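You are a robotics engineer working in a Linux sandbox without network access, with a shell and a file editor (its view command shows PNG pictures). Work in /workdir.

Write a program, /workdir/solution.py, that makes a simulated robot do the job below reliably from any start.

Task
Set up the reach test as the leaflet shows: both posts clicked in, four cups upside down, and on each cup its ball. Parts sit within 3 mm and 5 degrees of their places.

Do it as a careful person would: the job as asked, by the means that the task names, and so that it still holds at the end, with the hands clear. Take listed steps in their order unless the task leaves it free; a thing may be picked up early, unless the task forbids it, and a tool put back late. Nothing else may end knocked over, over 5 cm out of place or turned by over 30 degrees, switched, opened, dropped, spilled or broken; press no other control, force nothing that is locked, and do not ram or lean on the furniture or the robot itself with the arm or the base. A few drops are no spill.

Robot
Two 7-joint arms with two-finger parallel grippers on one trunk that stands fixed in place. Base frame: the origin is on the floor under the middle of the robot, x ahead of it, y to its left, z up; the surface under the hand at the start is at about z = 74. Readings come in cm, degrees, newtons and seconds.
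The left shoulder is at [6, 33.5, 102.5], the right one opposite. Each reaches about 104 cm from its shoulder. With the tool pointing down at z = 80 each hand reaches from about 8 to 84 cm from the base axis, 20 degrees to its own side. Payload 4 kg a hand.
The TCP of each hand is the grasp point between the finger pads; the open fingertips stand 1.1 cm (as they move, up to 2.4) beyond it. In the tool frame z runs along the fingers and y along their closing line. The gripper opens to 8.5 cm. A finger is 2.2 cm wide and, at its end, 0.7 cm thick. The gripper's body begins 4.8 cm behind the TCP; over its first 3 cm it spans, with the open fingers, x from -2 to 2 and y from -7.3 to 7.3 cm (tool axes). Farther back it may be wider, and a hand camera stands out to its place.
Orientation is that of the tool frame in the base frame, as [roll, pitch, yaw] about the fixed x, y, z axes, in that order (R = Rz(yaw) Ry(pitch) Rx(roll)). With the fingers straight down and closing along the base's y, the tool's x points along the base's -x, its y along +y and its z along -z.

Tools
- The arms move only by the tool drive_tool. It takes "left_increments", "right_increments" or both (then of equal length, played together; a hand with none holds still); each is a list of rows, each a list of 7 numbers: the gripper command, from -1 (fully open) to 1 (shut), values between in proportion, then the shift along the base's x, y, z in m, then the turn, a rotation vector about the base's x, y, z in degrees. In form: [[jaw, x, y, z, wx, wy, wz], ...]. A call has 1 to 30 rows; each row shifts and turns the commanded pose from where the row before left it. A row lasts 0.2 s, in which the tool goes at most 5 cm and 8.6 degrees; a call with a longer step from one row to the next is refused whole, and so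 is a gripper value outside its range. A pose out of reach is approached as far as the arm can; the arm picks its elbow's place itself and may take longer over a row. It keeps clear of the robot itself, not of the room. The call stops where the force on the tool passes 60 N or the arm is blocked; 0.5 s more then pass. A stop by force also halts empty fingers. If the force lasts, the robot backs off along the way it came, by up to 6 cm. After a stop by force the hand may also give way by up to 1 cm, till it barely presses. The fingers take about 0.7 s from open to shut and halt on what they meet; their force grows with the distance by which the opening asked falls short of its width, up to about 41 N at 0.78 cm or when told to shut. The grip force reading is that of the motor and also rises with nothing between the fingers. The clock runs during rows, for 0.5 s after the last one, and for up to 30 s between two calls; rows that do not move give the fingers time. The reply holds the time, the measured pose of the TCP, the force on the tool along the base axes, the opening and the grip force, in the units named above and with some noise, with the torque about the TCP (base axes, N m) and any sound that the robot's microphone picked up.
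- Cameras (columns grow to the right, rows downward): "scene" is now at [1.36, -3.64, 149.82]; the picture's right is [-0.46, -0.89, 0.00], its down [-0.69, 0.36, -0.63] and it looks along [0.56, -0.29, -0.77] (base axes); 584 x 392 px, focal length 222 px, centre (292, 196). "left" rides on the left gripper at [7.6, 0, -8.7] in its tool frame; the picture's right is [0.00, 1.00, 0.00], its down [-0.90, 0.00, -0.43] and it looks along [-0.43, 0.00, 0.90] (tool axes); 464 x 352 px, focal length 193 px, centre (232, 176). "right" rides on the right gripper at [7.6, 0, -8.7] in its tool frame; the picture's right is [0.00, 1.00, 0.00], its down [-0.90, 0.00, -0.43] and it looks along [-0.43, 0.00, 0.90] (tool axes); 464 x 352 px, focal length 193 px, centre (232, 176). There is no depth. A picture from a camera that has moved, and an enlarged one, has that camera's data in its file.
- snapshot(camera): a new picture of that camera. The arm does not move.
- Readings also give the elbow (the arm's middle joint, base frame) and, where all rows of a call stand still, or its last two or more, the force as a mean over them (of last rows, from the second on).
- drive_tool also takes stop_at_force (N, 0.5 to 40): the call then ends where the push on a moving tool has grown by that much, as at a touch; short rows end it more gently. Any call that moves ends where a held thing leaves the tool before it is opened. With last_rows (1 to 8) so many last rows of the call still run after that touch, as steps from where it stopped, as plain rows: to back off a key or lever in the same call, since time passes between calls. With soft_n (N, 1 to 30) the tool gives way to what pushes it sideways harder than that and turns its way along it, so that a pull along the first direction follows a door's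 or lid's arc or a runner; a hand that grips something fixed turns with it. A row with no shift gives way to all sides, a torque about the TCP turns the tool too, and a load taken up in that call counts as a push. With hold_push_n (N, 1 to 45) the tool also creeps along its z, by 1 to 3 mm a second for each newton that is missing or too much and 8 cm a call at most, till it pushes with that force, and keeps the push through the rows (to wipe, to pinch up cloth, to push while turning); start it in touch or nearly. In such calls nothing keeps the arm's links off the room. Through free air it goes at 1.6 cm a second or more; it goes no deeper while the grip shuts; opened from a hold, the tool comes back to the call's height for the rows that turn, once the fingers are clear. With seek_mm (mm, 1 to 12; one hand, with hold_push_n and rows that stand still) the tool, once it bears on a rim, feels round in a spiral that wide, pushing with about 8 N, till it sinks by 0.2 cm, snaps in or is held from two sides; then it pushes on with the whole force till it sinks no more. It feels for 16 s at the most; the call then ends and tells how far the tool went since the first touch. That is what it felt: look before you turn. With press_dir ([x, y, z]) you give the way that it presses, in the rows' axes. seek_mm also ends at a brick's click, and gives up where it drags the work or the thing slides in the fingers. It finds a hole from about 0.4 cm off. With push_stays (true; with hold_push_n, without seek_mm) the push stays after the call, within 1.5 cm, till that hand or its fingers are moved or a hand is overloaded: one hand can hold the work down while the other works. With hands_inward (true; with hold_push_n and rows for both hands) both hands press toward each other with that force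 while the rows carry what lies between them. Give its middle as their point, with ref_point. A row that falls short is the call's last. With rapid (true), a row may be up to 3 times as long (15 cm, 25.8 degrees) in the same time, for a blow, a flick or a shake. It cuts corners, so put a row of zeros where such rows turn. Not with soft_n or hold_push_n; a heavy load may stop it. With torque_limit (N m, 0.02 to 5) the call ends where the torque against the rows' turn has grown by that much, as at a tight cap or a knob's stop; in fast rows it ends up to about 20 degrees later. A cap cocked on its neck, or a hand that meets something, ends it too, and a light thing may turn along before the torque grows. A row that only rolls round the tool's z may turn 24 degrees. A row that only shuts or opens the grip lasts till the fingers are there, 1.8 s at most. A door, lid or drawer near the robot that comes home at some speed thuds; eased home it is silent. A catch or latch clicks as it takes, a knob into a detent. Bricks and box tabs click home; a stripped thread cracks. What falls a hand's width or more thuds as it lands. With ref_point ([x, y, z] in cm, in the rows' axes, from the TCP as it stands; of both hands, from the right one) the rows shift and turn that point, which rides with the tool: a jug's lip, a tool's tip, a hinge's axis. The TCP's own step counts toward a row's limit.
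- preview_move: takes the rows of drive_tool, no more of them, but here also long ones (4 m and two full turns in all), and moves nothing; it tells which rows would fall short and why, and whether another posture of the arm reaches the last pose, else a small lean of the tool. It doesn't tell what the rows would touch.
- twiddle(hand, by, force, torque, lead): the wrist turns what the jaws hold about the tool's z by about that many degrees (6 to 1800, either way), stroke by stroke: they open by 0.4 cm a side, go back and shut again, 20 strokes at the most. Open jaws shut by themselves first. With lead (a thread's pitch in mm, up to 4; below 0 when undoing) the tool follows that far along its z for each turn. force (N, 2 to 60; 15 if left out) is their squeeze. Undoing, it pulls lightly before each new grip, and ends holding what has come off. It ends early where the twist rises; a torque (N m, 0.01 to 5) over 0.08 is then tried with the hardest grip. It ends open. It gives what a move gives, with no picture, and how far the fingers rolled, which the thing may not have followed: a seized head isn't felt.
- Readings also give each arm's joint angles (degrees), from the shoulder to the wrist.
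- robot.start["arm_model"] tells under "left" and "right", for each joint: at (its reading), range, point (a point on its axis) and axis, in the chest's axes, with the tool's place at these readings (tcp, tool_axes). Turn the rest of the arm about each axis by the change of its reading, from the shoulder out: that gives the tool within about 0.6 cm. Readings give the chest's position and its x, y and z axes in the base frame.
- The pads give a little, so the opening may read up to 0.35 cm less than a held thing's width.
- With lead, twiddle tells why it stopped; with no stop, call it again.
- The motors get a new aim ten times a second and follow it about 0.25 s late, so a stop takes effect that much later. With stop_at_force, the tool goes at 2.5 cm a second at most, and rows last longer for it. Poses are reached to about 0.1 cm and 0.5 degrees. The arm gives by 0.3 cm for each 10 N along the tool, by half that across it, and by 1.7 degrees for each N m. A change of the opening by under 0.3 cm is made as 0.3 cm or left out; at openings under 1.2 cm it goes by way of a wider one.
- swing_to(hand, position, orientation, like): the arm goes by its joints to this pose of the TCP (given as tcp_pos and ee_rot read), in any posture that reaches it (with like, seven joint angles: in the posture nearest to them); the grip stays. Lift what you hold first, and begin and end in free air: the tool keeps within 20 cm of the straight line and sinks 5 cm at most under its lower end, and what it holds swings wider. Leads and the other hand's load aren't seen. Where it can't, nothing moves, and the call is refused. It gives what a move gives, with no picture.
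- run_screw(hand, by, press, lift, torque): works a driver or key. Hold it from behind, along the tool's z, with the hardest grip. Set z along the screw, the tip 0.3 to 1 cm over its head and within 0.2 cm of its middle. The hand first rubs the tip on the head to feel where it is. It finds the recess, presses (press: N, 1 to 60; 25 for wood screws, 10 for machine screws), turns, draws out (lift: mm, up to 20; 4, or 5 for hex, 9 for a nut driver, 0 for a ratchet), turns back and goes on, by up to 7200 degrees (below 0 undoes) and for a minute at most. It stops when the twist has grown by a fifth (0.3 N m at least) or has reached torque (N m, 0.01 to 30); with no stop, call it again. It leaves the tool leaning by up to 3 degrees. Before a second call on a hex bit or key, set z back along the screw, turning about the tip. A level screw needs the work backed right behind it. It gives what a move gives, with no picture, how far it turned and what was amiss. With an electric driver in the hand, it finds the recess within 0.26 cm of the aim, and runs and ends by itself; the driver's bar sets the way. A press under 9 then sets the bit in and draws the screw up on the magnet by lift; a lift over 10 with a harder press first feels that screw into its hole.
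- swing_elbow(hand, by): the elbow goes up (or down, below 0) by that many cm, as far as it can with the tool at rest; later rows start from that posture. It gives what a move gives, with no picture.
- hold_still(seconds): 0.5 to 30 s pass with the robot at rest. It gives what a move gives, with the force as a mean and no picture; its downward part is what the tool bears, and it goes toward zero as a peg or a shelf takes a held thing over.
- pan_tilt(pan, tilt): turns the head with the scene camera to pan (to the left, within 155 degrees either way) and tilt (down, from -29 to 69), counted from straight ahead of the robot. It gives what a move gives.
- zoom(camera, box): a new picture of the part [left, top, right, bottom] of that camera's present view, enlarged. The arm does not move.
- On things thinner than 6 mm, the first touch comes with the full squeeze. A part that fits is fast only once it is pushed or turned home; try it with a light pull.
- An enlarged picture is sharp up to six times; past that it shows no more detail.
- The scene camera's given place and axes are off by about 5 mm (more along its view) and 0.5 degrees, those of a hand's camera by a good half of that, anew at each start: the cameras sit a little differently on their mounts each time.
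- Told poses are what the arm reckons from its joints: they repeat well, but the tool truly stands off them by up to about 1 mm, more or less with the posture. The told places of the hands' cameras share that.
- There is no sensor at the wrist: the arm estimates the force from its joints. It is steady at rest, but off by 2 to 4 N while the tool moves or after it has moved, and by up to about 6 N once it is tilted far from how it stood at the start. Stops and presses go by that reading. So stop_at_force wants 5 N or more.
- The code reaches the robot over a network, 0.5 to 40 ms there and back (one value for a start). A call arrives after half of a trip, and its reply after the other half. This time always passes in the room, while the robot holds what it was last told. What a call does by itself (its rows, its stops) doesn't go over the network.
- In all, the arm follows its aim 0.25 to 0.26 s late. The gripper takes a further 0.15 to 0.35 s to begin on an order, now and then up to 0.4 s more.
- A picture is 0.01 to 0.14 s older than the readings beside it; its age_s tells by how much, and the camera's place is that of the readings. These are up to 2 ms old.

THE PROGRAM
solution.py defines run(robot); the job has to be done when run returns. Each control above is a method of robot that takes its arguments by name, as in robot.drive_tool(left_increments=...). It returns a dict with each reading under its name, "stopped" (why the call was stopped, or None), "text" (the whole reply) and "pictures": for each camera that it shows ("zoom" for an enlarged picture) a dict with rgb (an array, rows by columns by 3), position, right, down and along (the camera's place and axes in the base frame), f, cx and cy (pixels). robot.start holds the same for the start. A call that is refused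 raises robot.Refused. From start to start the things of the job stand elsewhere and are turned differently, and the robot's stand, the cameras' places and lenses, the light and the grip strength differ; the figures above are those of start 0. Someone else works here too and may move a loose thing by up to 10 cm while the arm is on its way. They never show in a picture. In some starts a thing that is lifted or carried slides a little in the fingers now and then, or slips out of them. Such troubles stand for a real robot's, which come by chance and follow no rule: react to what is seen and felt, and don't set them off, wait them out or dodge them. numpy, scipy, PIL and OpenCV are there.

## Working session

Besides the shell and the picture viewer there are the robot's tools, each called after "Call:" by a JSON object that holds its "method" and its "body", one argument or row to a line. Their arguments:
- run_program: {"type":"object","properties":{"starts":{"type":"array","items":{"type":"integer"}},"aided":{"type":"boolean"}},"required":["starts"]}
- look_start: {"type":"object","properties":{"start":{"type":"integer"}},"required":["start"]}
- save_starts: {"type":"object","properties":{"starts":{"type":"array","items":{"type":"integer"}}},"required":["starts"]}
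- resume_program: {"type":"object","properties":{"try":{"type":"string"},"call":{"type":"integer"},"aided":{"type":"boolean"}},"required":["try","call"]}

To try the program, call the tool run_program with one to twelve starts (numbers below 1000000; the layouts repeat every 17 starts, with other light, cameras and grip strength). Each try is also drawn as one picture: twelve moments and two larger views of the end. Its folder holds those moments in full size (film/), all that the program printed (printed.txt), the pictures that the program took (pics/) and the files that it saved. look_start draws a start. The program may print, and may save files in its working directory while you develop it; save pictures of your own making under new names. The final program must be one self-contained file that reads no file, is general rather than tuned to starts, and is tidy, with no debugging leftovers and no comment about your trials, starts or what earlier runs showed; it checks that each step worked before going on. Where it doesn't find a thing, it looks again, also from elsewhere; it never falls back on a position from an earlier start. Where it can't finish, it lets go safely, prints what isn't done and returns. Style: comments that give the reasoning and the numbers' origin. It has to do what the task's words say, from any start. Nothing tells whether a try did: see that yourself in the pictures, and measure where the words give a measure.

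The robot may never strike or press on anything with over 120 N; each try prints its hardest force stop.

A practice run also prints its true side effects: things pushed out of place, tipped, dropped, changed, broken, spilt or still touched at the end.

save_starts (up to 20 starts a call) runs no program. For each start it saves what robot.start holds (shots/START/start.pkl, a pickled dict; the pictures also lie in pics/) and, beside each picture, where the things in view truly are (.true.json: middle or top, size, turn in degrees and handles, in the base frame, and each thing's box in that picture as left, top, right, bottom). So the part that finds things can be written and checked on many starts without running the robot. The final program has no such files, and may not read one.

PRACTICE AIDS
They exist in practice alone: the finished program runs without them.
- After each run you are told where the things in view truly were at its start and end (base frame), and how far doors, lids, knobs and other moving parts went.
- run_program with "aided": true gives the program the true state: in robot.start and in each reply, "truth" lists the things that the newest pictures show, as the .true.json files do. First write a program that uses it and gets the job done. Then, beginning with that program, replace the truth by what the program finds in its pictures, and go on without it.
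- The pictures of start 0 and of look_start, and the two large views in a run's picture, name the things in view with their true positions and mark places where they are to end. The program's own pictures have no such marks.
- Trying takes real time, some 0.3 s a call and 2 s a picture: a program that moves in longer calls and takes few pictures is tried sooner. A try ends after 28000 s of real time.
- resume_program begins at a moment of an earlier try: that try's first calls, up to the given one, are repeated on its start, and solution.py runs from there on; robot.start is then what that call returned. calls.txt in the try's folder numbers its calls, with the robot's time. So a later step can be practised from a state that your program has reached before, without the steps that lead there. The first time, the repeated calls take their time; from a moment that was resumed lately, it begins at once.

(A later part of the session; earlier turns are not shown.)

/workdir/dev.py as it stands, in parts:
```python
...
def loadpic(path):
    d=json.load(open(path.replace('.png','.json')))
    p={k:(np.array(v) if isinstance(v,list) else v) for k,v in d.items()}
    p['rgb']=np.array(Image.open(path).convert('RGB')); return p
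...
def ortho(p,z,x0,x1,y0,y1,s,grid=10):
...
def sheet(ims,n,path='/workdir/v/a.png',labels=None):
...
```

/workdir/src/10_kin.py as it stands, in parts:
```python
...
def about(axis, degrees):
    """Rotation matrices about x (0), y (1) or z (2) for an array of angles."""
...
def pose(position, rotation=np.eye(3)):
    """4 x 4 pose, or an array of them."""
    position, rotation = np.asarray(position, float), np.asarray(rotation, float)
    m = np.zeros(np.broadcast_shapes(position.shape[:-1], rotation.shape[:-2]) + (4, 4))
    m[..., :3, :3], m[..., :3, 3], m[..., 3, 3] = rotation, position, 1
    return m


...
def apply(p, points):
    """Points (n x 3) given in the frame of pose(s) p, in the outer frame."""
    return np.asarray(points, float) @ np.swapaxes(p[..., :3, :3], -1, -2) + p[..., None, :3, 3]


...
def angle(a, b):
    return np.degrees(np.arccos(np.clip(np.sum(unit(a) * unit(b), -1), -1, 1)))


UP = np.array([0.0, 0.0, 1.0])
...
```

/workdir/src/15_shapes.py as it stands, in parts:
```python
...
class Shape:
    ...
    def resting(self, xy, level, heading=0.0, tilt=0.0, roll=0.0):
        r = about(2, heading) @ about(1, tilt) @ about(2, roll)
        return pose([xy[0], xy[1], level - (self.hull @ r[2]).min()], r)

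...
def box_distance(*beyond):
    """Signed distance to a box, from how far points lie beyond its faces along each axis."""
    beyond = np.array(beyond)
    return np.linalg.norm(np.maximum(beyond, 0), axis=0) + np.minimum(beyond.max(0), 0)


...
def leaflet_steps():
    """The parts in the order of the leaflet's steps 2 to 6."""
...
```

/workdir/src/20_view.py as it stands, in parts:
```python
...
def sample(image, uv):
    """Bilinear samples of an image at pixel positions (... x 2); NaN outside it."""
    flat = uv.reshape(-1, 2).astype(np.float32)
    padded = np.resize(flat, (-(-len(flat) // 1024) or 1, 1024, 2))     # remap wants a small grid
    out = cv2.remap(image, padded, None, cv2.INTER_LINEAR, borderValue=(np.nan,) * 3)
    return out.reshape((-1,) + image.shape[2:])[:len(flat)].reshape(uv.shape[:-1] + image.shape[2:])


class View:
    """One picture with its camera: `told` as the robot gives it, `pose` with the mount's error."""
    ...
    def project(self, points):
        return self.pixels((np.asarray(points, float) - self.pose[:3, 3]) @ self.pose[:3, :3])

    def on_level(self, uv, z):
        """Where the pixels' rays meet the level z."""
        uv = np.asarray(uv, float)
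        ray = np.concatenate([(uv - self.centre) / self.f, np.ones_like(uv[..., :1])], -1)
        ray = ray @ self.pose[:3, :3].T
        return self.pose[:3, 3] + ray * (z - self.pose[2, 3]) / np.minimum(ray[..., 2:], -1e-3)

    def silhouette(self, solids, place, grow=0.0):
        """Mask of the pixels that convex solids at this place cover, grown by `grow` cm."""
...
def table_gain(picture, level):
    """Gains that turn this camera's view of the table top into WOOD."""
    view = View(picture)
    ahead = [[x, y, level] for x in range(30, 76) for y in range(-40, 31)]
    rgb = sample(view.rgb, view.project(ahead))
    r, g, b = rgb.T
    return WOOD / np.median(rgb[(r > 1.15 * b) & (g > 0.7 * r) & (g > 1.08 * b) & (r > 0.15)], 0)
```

View /workdir/v/a.png

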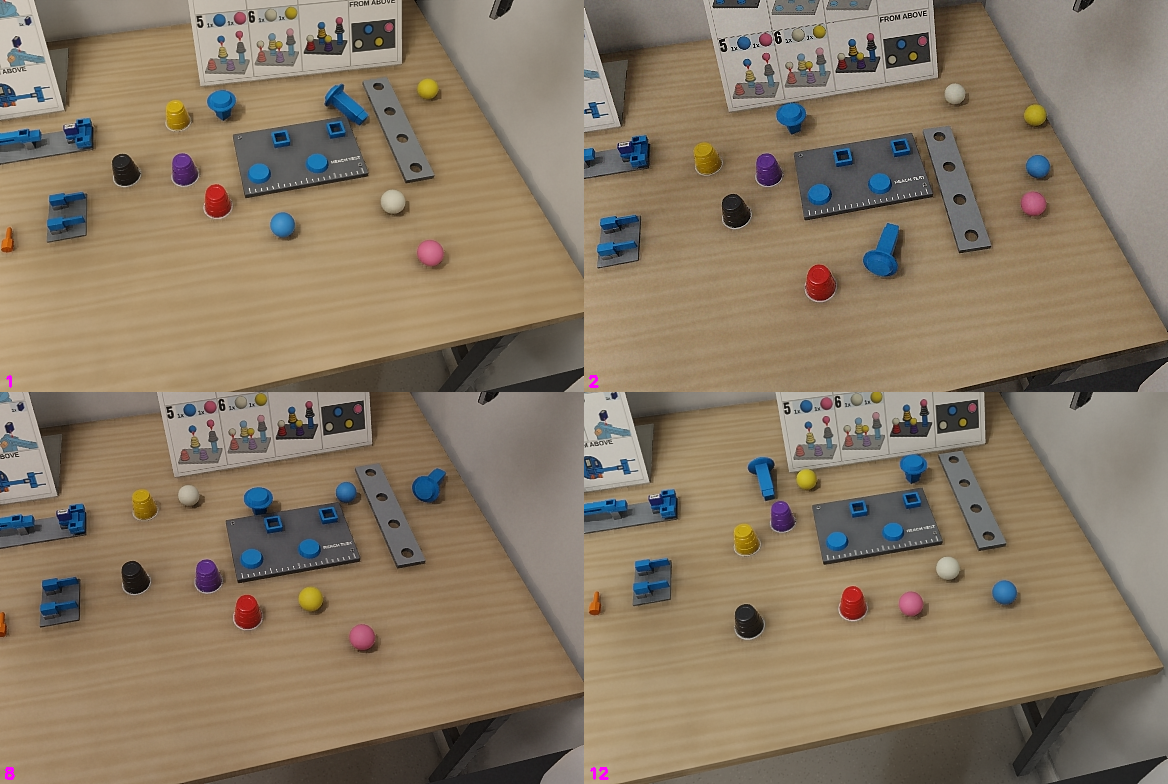

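View /workdir/v/b.png

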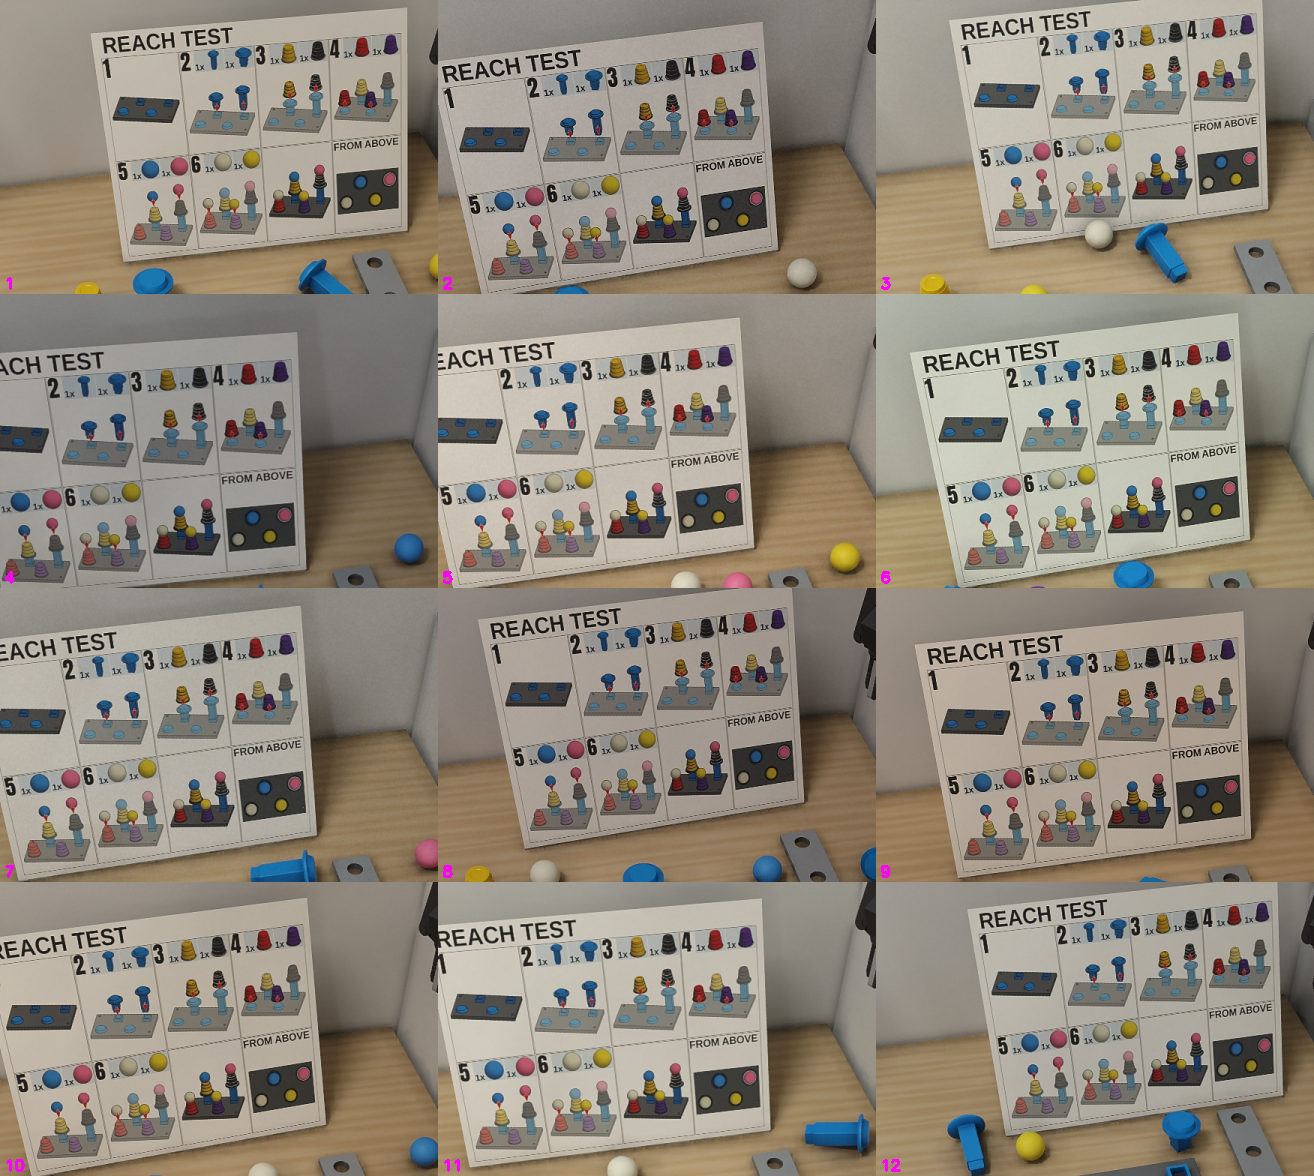

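```bash
cd /workdir && cat > src/30_room.py <<'EOF'


# ---------------------------------------------------------------- the room

CELL = 0.25
GRID = np.stack(np.meshgrid(np.arange(10, 120, CELL), np.arange(-80, 70, CELL), indexing="ij"), -1)


def from_above(views, image_of, z):
    """A mask of each view redrawn on GRID at height z; later views fill in what earlier ones miss."""
    points = np.dstack([GRID, np.full(GRID.shape[:2], z)])
    out = np.full(GRID.shape[:2], np.nan)
    for view in views:
        out = np.where(np.isnan(out), sample(np.float32(image_of(view)), view.project(points)), out)
    return out > 0.5


def at_cells(grid, xy):
    return sample(np.float32(grid), (xy[..., ::-1] - GRID[0, 0, ::-1]) / CELL)


def opened(mask, kernel):
    return cv2.morphologyEx(np.uint8(mask), cv2.MORPH_OPEN, np.uint8(kernel)) > 0


def patches(mask, area):
    """The connected patches of a GRID mask that are larger than `area` cm2."""
    count, labels, stats, _ = cv2.connectedComponentsWithStats(np.uint8(mask))
    return [labels == k for k in range(1, count) if stats[k, cv2.CC_STAT_AREA] * CELL ** 2 > area]


def filled(mask):
    return cv2.fillConvexPoly(np.zeros(mask.shape, np.uint8),
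                              cv2.convexHull(cv2.findNonZero(np.uint8(mask))), 1) > 0


class Prism:
    """An obstacle with a footprint on GRID, a height and a lean away from the robot."""

    def __init__(self, footprint, level, height, lean=0.0):
        self.level, self.height, self.slope = level, height, np.tan(np.radians(lean))
        spacing = (CELL * np.cos(np.radians(lean)), CELL)
        self.across = np.float32(ndimage.distance_transform_edt(~footprint, spacing)
                                 if footprint.any() else np.full(footprint.shape, 99))

    def distance(self, points):
        height = points[..., 2] - self.level
        across = at_cells(self.across, points[..., :2] - height[..., None] * [self.slope, 0])
        return box_distance(np.nan_to_num(across, nan=99), height - self.height)


class Room:
    """The table, the walls beside and behind it and what stands on it, from the head's pictures."""

    def __init__(self, views, level):
        self.level = level
        wood = opened(from_above(views, lambda view: view.mask("wood"), level), np.ones((3, 3)))
        self.wood = np.any(patches(wood, 40), 0)
        self.table = filled(self.wood)
        # A wall rises from the table's right edge and one from its far edge: each edge is the
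        # tangent, about that way, that passes nearest to the table's middle.
        spots = GRID[self.table][::7]
        self.walls = []
        for heading in (-90, 0):
            normals = about(2, heading + np.arange(-15, 15.1, 0.5))[:, :2, 0]
            extent = (spots @ normals.T).max(0)
            k = np.argmin(extent - normals @ spots.mean(0))
            self.walls.append((normals[k], extent[k]))
        # What hides the wood for 30 cm across, in the table's far half, is a leaflet on its stand:
        # 27 cm high, it leans back by 31 degrees.
        covered = ~self.wood & (GRID[..., 0] > spots[:, 0].mean())
        self.leaflets = np.any([opened(covered, cv2.line(np.zeros((61, 121), np.uint8), (0, 30 - k),
                                                         (120, 30 + k), 1)) for k in range(-30, 31, 6)], 0)
        self.prisms = [Prism(self.leaflets, level, 28, lean=30)]

    def add_clutter(self, views):
        """Map all that the views show on the table outside their hidden areas."""
        other = self.table & ~self.wood & ~self.leaflets & ~from_above(views, lambda v: v.hidden, self.level)
        # The grey ball holder is 1 cm high; the other kit's loose parts stay under 5 cm.
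        grey = from_above(views, lambda v: v.mask("grey") * (v.hidden == 0), self.level + 1)
        flat = np.zeros_like(other)
        for patch in patches(opened(grey & self.table & ~self.leaflets, np.ones((4, 4))), 15):
            flat |= filled(patch)
        other = opened(other & ~ndimage.binary_dilation(flat, iterations=7), np.ones((5, 5)))
        self.prisms += [Prism(flat, self.level, 1.1), Prism(other, self.level, 5)]

    def wall_distance(self, points):
        return np.min([extent - points[..., :2] @ normal for normal, extent in self.walls], 0)

    def distance(self, points):
        return np.min([self.wall_distance(points)] + [prism.distance(points) for prism in self.prisms], 0)

    def open_table(self, xy):
        """Whether a loose part can be here; what seems to lie behind a leaflet's foot is print."""
        return at_cells(self.table & ~self.leaflets, np.asarray(xy, float)) > 0.5
EOF
cat > src/35_find.py <<'EOF'


# ---------------------------------------------------------------- finding things

def fit_resting(views, solids, colour, place, reach):
    """Refine the pose of a thing that can only slide and turn on its support."""
    def moved(x):
        return pose(place[:3, 3] + x[:3], about(2, x[3]) @ place[:3, :3])

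    x, support, visible = fit(views, solids, colour, lambda x, view: np.linalg.inv(view.pose) @ moved(x),
                              [reach, reach, 0.05, 15], reach)
    return moved(x), support, visible


def find_plate(view, level):
    """The plate, by its four blue seats on grey. Its ruler faces the worker."""
    top = level + PLATE_THICK
    blue = np.float32(from_above([view], lambda v: v.mask("blue"), top + 0.6))
    grey = np.float32(from_above([view], lambda v: v.mask("grey"), top))
    offsets = np.stack(np.mgrid[-56:57, -56:57], -1) * CELL
    best = (0, None)
    for heading in range(-45, 46, 3):
        local = offsets @ about(2, heading)[:2, :2]
        gap = np.linalg.norm(local[:, :, None] - (SOCKETS + BOSSES), axis=-1).min(-1)
        seats, slab = gap < 1.7, (gap > 2.6) & (np.abs(local) < PLATE_HALF).all(-1)
        score = cv2.filter2D(blue, -1, seats / seats.sum()) * cv2.filter2D(grey, -1, slab / slab.sum())
        cell = np.unravel_index(score.argmax(), score.shape)
        if score[cell] > best[0]:
            best = (score[cell], pose([*GRID[cell], top], about(2, heading)))
    if best[0] < 0.25:
        return None
    place, support, _ = fit_resting([view], PLATE_BLUE, "blue", best[1], 0.6)
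    return place if support > 0.5 else None


def find_part(view, part, room):
    """The best match for a loose part in any of its ways to rest: (quality from 0 to 1, pose)."""
    shape, seen = part.shape, view.hidden == 0
    mask = view.mask(part.colour)
    votes = (2 * mask - 1) * seen
    _, _, stats, middles = cv2.connectedComponentsWithStats(np.uint8(mask * seen))
    matches = []
    for (left, top, width, height, area), middle in zip(stats[1:], middles[1:]):
        spot = view.on_level(middle, room.level + 2)
        scale = view.f / np.linalg.norm(spot - view.pose[:3, 3])
        if area < 3 * scale ** 2 or not room.open_table(spot[:2]):
            continue
        for tilt in shape.rests:
            lying = 0 < tilt < 180
            for heading in range(0, 360, 15) if lying else (0, 30, 60) if shape.kind == "post" else (0,):
                place = shape.resting(spot, room.level, heading, tilt)
                # Slide its silhouette over the patch: its colour inside, other colours in a ring around.
                inside = view.silhouette(shape.solids, place)
                ring = view.silhouette(shape.solids, place, 0.5) - inside
                if not (inside.any() and ring.any()):
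                    continue
                x, y, w, h = cv2.boundingRect(ring)
                template = np.float32(inside[y:y + h, x:x + w] / inside.sum()
                                      - ring[y:y + h, x:x + w] / ring.sum()) / 2
                origin = view.project(place[:3, 3]) - [x, y]
                window = cv2.warpAffine(votes, np.float32([[1, 0, int(origin[0]) - left],
                                                           [0, 1, int(origin[1]) - top]]), (width + w, height + h))
                _, score, _, at = cv2.minMaxLoc(cv2.matchTemplate(window, template, cv2.TM_CCORR))
                place[:3, 3] = view.on_level(np.add(at, [left, top]) + origin % 1, place[2, 3])
                matches.append((score, place))
    results = [(0.0, None)]
    for score, place in sorted(matches, key=lambda match: -match[0])[:5]:
        place, support, visible = fit_resting([view], shape.solids, part.colour, place, 0.6)
        if visible > 0.35 and room.open_table(place[:2, 3]):
            results.append(((score + support) / 2, place))
    return max(results, key=lambda result: result[0])
EOF
cat > lib.py <<'EOF'
import glob
src=''.join(open(f).read() for f in sorted(glob.glob('/workdir/src/[0-8]*.py')))
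open('/tmp/sol_lib.py','w').write(src)
exec(compile(src,'/tmp/sol_lib.py','exec'))
EOF
python - <<'EOF'
import json
d=json.load(open('/workdir/shots/1/pics/000_scene.true.json'))
print(type(d)); 
for t in (d if isinstance(d,list) else d.get('things',d))[:20]: print(t)
EOF
```

```text
<class 'dict'>
{'name': 'target cup', 'centre': [53.4, -0.3, 76.2], 'size': [5.0, 5.0, 4.5], 'yaw': 87.0, 'tilt': 180, 'foot_top_z': [74.0, 78.5], 'box': [252, 205, 267, 223]}
{'name': 'target ball', 'centre': [46.9, -28.7, 76.0], 'size': [4.0, 4.0, 4.0], 'yaw': -156.0, 'tilt': 0, 'foot_top_z': [74.0, 78.0], 'box': [344, 210, 357, 222]}
{'name': 'target cup', 'centre': [74.3, 4.6, 76.2], 'size': [5.0, 5.0, 4.5], 'yaw': 65.0, 'tilt': 180, 'foot_top_z': [74.0, 78.5], 'box': [233, 161, 246, 178]}
{'name': 'target ball', 'centre': [46.4, -9.9, 76.0], 'size': [4.0, 4.0, 4.0], 'yaw': -173.0, 'tilt': 0, 'foot_top_z': [74.0, 78.0], 'box': [287, 220, 299, 233]}
{'name': 'target cup', 'centre': [61.1, 4.5, 76.2], 'size': [5.0, 5.0, 4.5], 'yaw': 90.0, 'tilt': 180, 'foot_top_z': [74.0, 78.5], 'box': [236, 189, 250, 206]}
{'name': 'target ball', 'centre': [70.8, -44.2, 76.0], 'size': [4.0, 4.0, 4.0], 'yaw': 80.0, 'tilt': 0, 'foot_top_z': [74.0, 78.0], 'box': [364, 152, 375, 163]}
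{'name': 'target cup', 'centre': [63.3, 14.6, 76.2], 'size': [5.0, 5.0, 4.5], 'yaw': 112.0, 'tilt': 180, 'foot_top_z': [74.0, 78.5], 'box': [205, 189, 220, 206]}
{'name': 'target ball', 'centre': [36.6, -31.2, 76.0], 'size': [4.0, 4.0, 4.0], 'yaw': 83.0, 'tilt': 0, 'foot_top_z': [74.0, 78.0], 'box': [363, 236, 377, 250]}
{'name': 'short post', 'centre': [73.9, -4.0, 76.6], 'size': [5.4, 5.4, 5.2], 'yaw': -145.0, 'tilt': 0, 'foot_top_z': [74.0, 79.2], 'box': [255, 157, 270, 172]}
{'name': 'tall post', 'centre': [69.7, -27.5, 75.9], 'size': [5.4, 5.4, 8.6], 'yaw': -145.0, 'tilt': 77, 'foot_top_z': [72.3, 79.5], 'box': [316, 154, 338, 176]}
{'name': 'gripper finger', 'centre': [54.1, 24.0, 75.8], 'size': [5.5, 1.3, 2.6], 'yaw': -90.0, 'tilt': 0, 'foot_top_z': [74.5, 77.1], 'box': [171, 220, 191, 228]}
{'name': 'gripper finger', 'centre': [58.9, 24.0, 75.8], 'size': [5.5, 1.3, 2.6], 'yaw': -90.0, 'tilt': 0, 'foot_top_z': [74.5, 77.1], 'box': [172, 208, 191, 215]}
{'name': 'finger stand', 'centre': [56.5, 24.5, 74.7], 'size': [6.2, 8.4, 1.5], 'yaw': -90.0, 'tilt': 0, 'foot_top_z': [74.0, 75.5], 'box': [171, 209, 192, 234]}
{'name': 'ball holder', 'centre': [64.0, -35.5, 74.5], 'size': [5.2, 25.6, 1.0], 'yaw': -90.0, 'tilt': 0, 'foot_top_z': [74.0, 75.0], 'box': [336, 151, 373, 207]}
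{'name': 'joint pin', 'centre': [53.9, 33.5, 74.8], 'size': [1.6, 1.6, 4.1], 'yaw': -90.0, 'tilt': 90, 'foot_top_z': [74.0, 75.6], 'box': [148, 226, 154, 239]}
{'name': 'joint pin', 'centre': [53.9, 38.5, 74.8], 'size': [1.6, 1.6, 4.1], 'yaw': -90.0, 'tilt': 90, 'foot_top_z': [74.0, 75.6], 'box': [130, 228, 137, 242]}
```

```bash
cd /workdir && cat > t_survey.py <<'EOF'
import sys,time
from dev import *
from lib import *
def truth(i):
    out=[]
    for f in glob.glob(f'shots/{i}/pics/*.true.json'):
        d=json.load(open(f)); out+=[v for v in d.values() if isinstance(v,list)][0]
    return out
ims=[];maps=[]
for i in map(int,sys.argv[1:]):
    t0=time.time()
    wide=loadpic(f'runs/009_start{i}/pics/005_scene.png'); z=loadpic(f'runs/009_start{i}/pics/006_zoom.png')
    g=table_gain(wide,74)
    V,W=View(z,g),View(wide,g)
    room=Room([V,W],74); t1=time.time()
    plate=find_plate(V,74); t2=time.time()
    V.hidden|=V.silhouette(PLATE_BLUE,plate,0.1)
    parts=leaflet_steps(); todo=list(parts); T=truth(i); s=''
    while todo:
        same=[p for p in todo if p.colour==todo[0].colour]
        res=[find_part(V,p,room) for p in same]
        k=int(np.argmax([r[0] for r in res])); p=same[k]; p.pose=res[k][1]; todo.remove(p)
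        if p.pose is None: s+=f' {p.name}:NONE'; continue
        V.hidden|=V.silhouette(p.shape.solids,p.pose,0.1)
        c=apply(p.pose,p.shape.hull); loc=p.shape.hull; mid=apply(p.pose,[(loc.max(0)+loc.min(0))/2])[0]
        e=min([np.linalg.norm(mid[:2]-t['centre'][:2]) for t in T if (p.name if p.shape.kind=='post' else p.shape.kind) in t['name']]+[99])
        s+=f' {p.name.split()[0][:3]}{p.name.split()[1][0]}:{res[k][0]:.2f}/{e:.1f}'+(f'/t{angle(p.pose[:3,2],UP):.0f}' if p.pose[2,2]<.99 else '')
    t3=time.time()
    im=np.uint8(np.clip(V.rgb*255,0,255)); im=cv2.resize(im,None,fx=1.15,fy=1.15)
    for v in (V,W):
        v.hidden|=v.silhouette([PLATE_SLAB]+PLATE_BLUE,plate,0.7)
        for p in parts:
            if p.pose is not None: v.hidden|=v.silhouette([p.shape.hull],p.pose,0.7)
    room.add_clutter([V,W]); t4=time.time()
    print(i,f'{t1-t0:.1f} {t2-t1:.1f} {t3-t2:.1f} {t4-t3:.1f}',np.round(plate[:2,3],1),[(np.round(n,2).tolist(),float(e.round(1))) for n,e in room.walls],'\n  ',s)
    m=ortho(wide,74,10,120,-80,70,4,0)[::-1,::-1].copy()
    for pr,c in zip(room.prisms,[(255,0,255),(0,255,0),(255,0,0)]):
        cs,_=cv2.findContours(np.uint8(pr.across<=0),cv2.RETR_LIST,cv2.CHAIN_APPROX_NONE); cv2.drawContours(m,cs,-1,c,1)
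    m[np.abs(room.wall_distance(GRID))<.2]=(0,255,255)
    for p in parts:
        if p.pose is not None:
            for so in p.shape.solids:
                h=cv2.convexHull(np.int32((apply(p.pose,so)[:,1::-1]-GRID[0,0,::-1])/CELL)); cv2.polylines(m,[h],True,(255,255,255),1)
    maps.append(m[::-1,::-1][:, 60:560].copy())
sheet(maps,3,labels=sys.argv[1:])
EOF
python t_survey.py 1 2 3 4 5 6 7 8 9 10 11 12
```

```text
1 0.1 0.7 1.1 0.1 [ 60.2 -16. ] [([0.0, -1.0], 53.5), ([1.0, -0.02], 102.8)] 
    blub:0.94/0.8 shop:0.93/1.1 talp:0.92/0.9/t77 yelb:0.96/0.9 yelc:0.90/1.1 blac:0.87/1.2 redc:0.96/1.0 purc:0.91/1.0 pinb:0.90/0.7 whib:0.91/0.7
2 0.1 0.7 0.9 0.0 [ 56.7 -11.4] [([0.0, -1.0], 49.0), ([1.0, 0.02], 100.5)] 
    talp:0.96/0.8/t77 blub:0.96/1.1 shop:0.95/0.8 yelc:0.95/0.6 blac:0.87/0.6 redc:0.97/0.7 purc:0.93/0.7 pinb:0.90/1.0 whib:0.81/1.2 yellow ball:NONE
3 0.1 0.7 1.1 0.0 [ 61.9 -17. ] [([-0.02, -1.0], 53.9), ([1.0, 0.01], 106.5)] 
    blub:0.93/1.1 talp:0.93/1.5/t77 shop:0.90/1.2 yelb:0.94/1.3 yelc:0.92/1.4 blac:0.87/1.2 redc:0.96/1.2 purc:0.90/1.3 pinb:0.82/1.6 whib:0.37/37.8
4 0.1 0.7 1.1 0.0 [ 56.3 -11.4] [([0.0, -1.0], 49.5), ([1.0, 0.0], 100.5)] 
    blub:0.96/1.1 talp:0.92/0.6/t77 shop:0.86/0.2 yelb:0.98/0.8 yelc:0.94/0.6 blac:0.87/0.2 redc:0.98/0.1 purc:0.94/0.4 pinb:0.93/0.6 whib:0.94/0.6
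5 0.1 0.7 1.1 0.0 [ 56.3 -11.1] [([-0.01, -1.0], 48.4), ([1.0, -0.02], 100.6)] 
    blub:0.96/0.1 shop:0.94/0.5 talp:0.91/0.2/t77 yelb:0.96/0.5 yelc:0.93/0.8 blac:0.76/0.4 redc:0.96/0.4 purc:0.92/0.5 pinb:0.89/0.5 whib:0.93/0.5
6 0.1 0.7 0.9 0.0 [ 55.7 -11.5] [([-0.01, -1.0], 48.7), ([1.0, -0.01], 99.4)] 
    shop:0.97/0.7 talp:0.95/0.6/t77 yelb:0.97/0.8 yelc:0.94/0.4 blac:0.80/0.3 redc:0.97/0.4 purc:0.93/0.6 blub:0.92/0.7 pinb:0.90/0.5 whib:0.93/0.7
7 0.1 0.7 0.9 0.0 [ 57.1 -11.8] [([-0.01, -1.0], 49.2), ([1.0, 0.0], 101.5)] 
    shop:0.97/1.4 talp:0.95/1.4/t77 yelb:0.97/1.4 yelc:0.94/1.4 blac:0.84/1.1 redc:0.97/1.1 purc:0.93/1.3 blub:0.95/1.1 pinb:0.76/1.8 whib:0.95/1.3
8 0.1 0.7 0.9 0.0 [ 61.9 -15. ] [([0.0, -1.0], 52.3), ([1.0, 0.02], 105.8)] 
    talp:0.94/1.5/t77 blub:0.93/1.5 shop:0.88/1.3 yelb:0.97/1.2 yelc:0.93/1.4 blac:0.90/1.2 redc:0.97/1.1 purc:0.90/1.2 pinb:0.90/1.3 whib:0.72/1.6
9 0.1 0.7 1.1 0.0 [ 55.4 -11.5] [([0.0, -1.0], 49.0), ([1.0, 0.0], 98.0)] 
    blub:0.94/0.8 shop:0.94/0.9 talp:0.93/0.9/t77 yelb:0.98/0.8 yelc:0.93/1.0 blac:0.86/0.8 redc:0.97/0.8 purc:0.93/1.0 pinb:0.91/0.8 whib:0.94/0.8
10 0.1 0.7 0.9 0.0 [ 56.7 -10. ] [([0.01, -1.0], 48.2), ([1.0, 0.01], 100.8)] 
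    talp:0.96/0.8/t77 shop:0.95/1.3 yelb:0.96/1.1 yelc:0.93/1.4 blac:0.91/1.2 redc:0.97/1.0 purc:0.93/1.4 blub:0.93/1.4 pinb:0.91/1.0 whib:0.92/1.4
11 0.1 0.7 1.0 0.0 [57.4 -9.3] [([0.0, -1.0], 47.0), ([1.0, -0.02], 102.4)] 
    shop:0.97/2.0 blub:0.95/1.8 talp:0.91/2.0/t77 yelb:0.97/1.8 yelc:0.94/3.0 blac:0.77/2.4 redc:0.96/2.4 purc:0.94/2.6 pinb:0.91/1.9 whib:0.90/2.6
12 0.1 0.7 1.0 0.0 [ 65.8 -15.8] [([0.0, -1.0], 53.3), ([1.0, 0.0], 108.5)] 
    shop:0.96/0.4 blub:0.94/0.2 talp:0.88/0.7/t77 yelb:0.95/0.6 yelc:0.92/0.5 blac:0.86/0.4 redc:0.96/0.3 purc:0.91/0.5 pinb:0.89/0.2 whib:0.93/0.3
```

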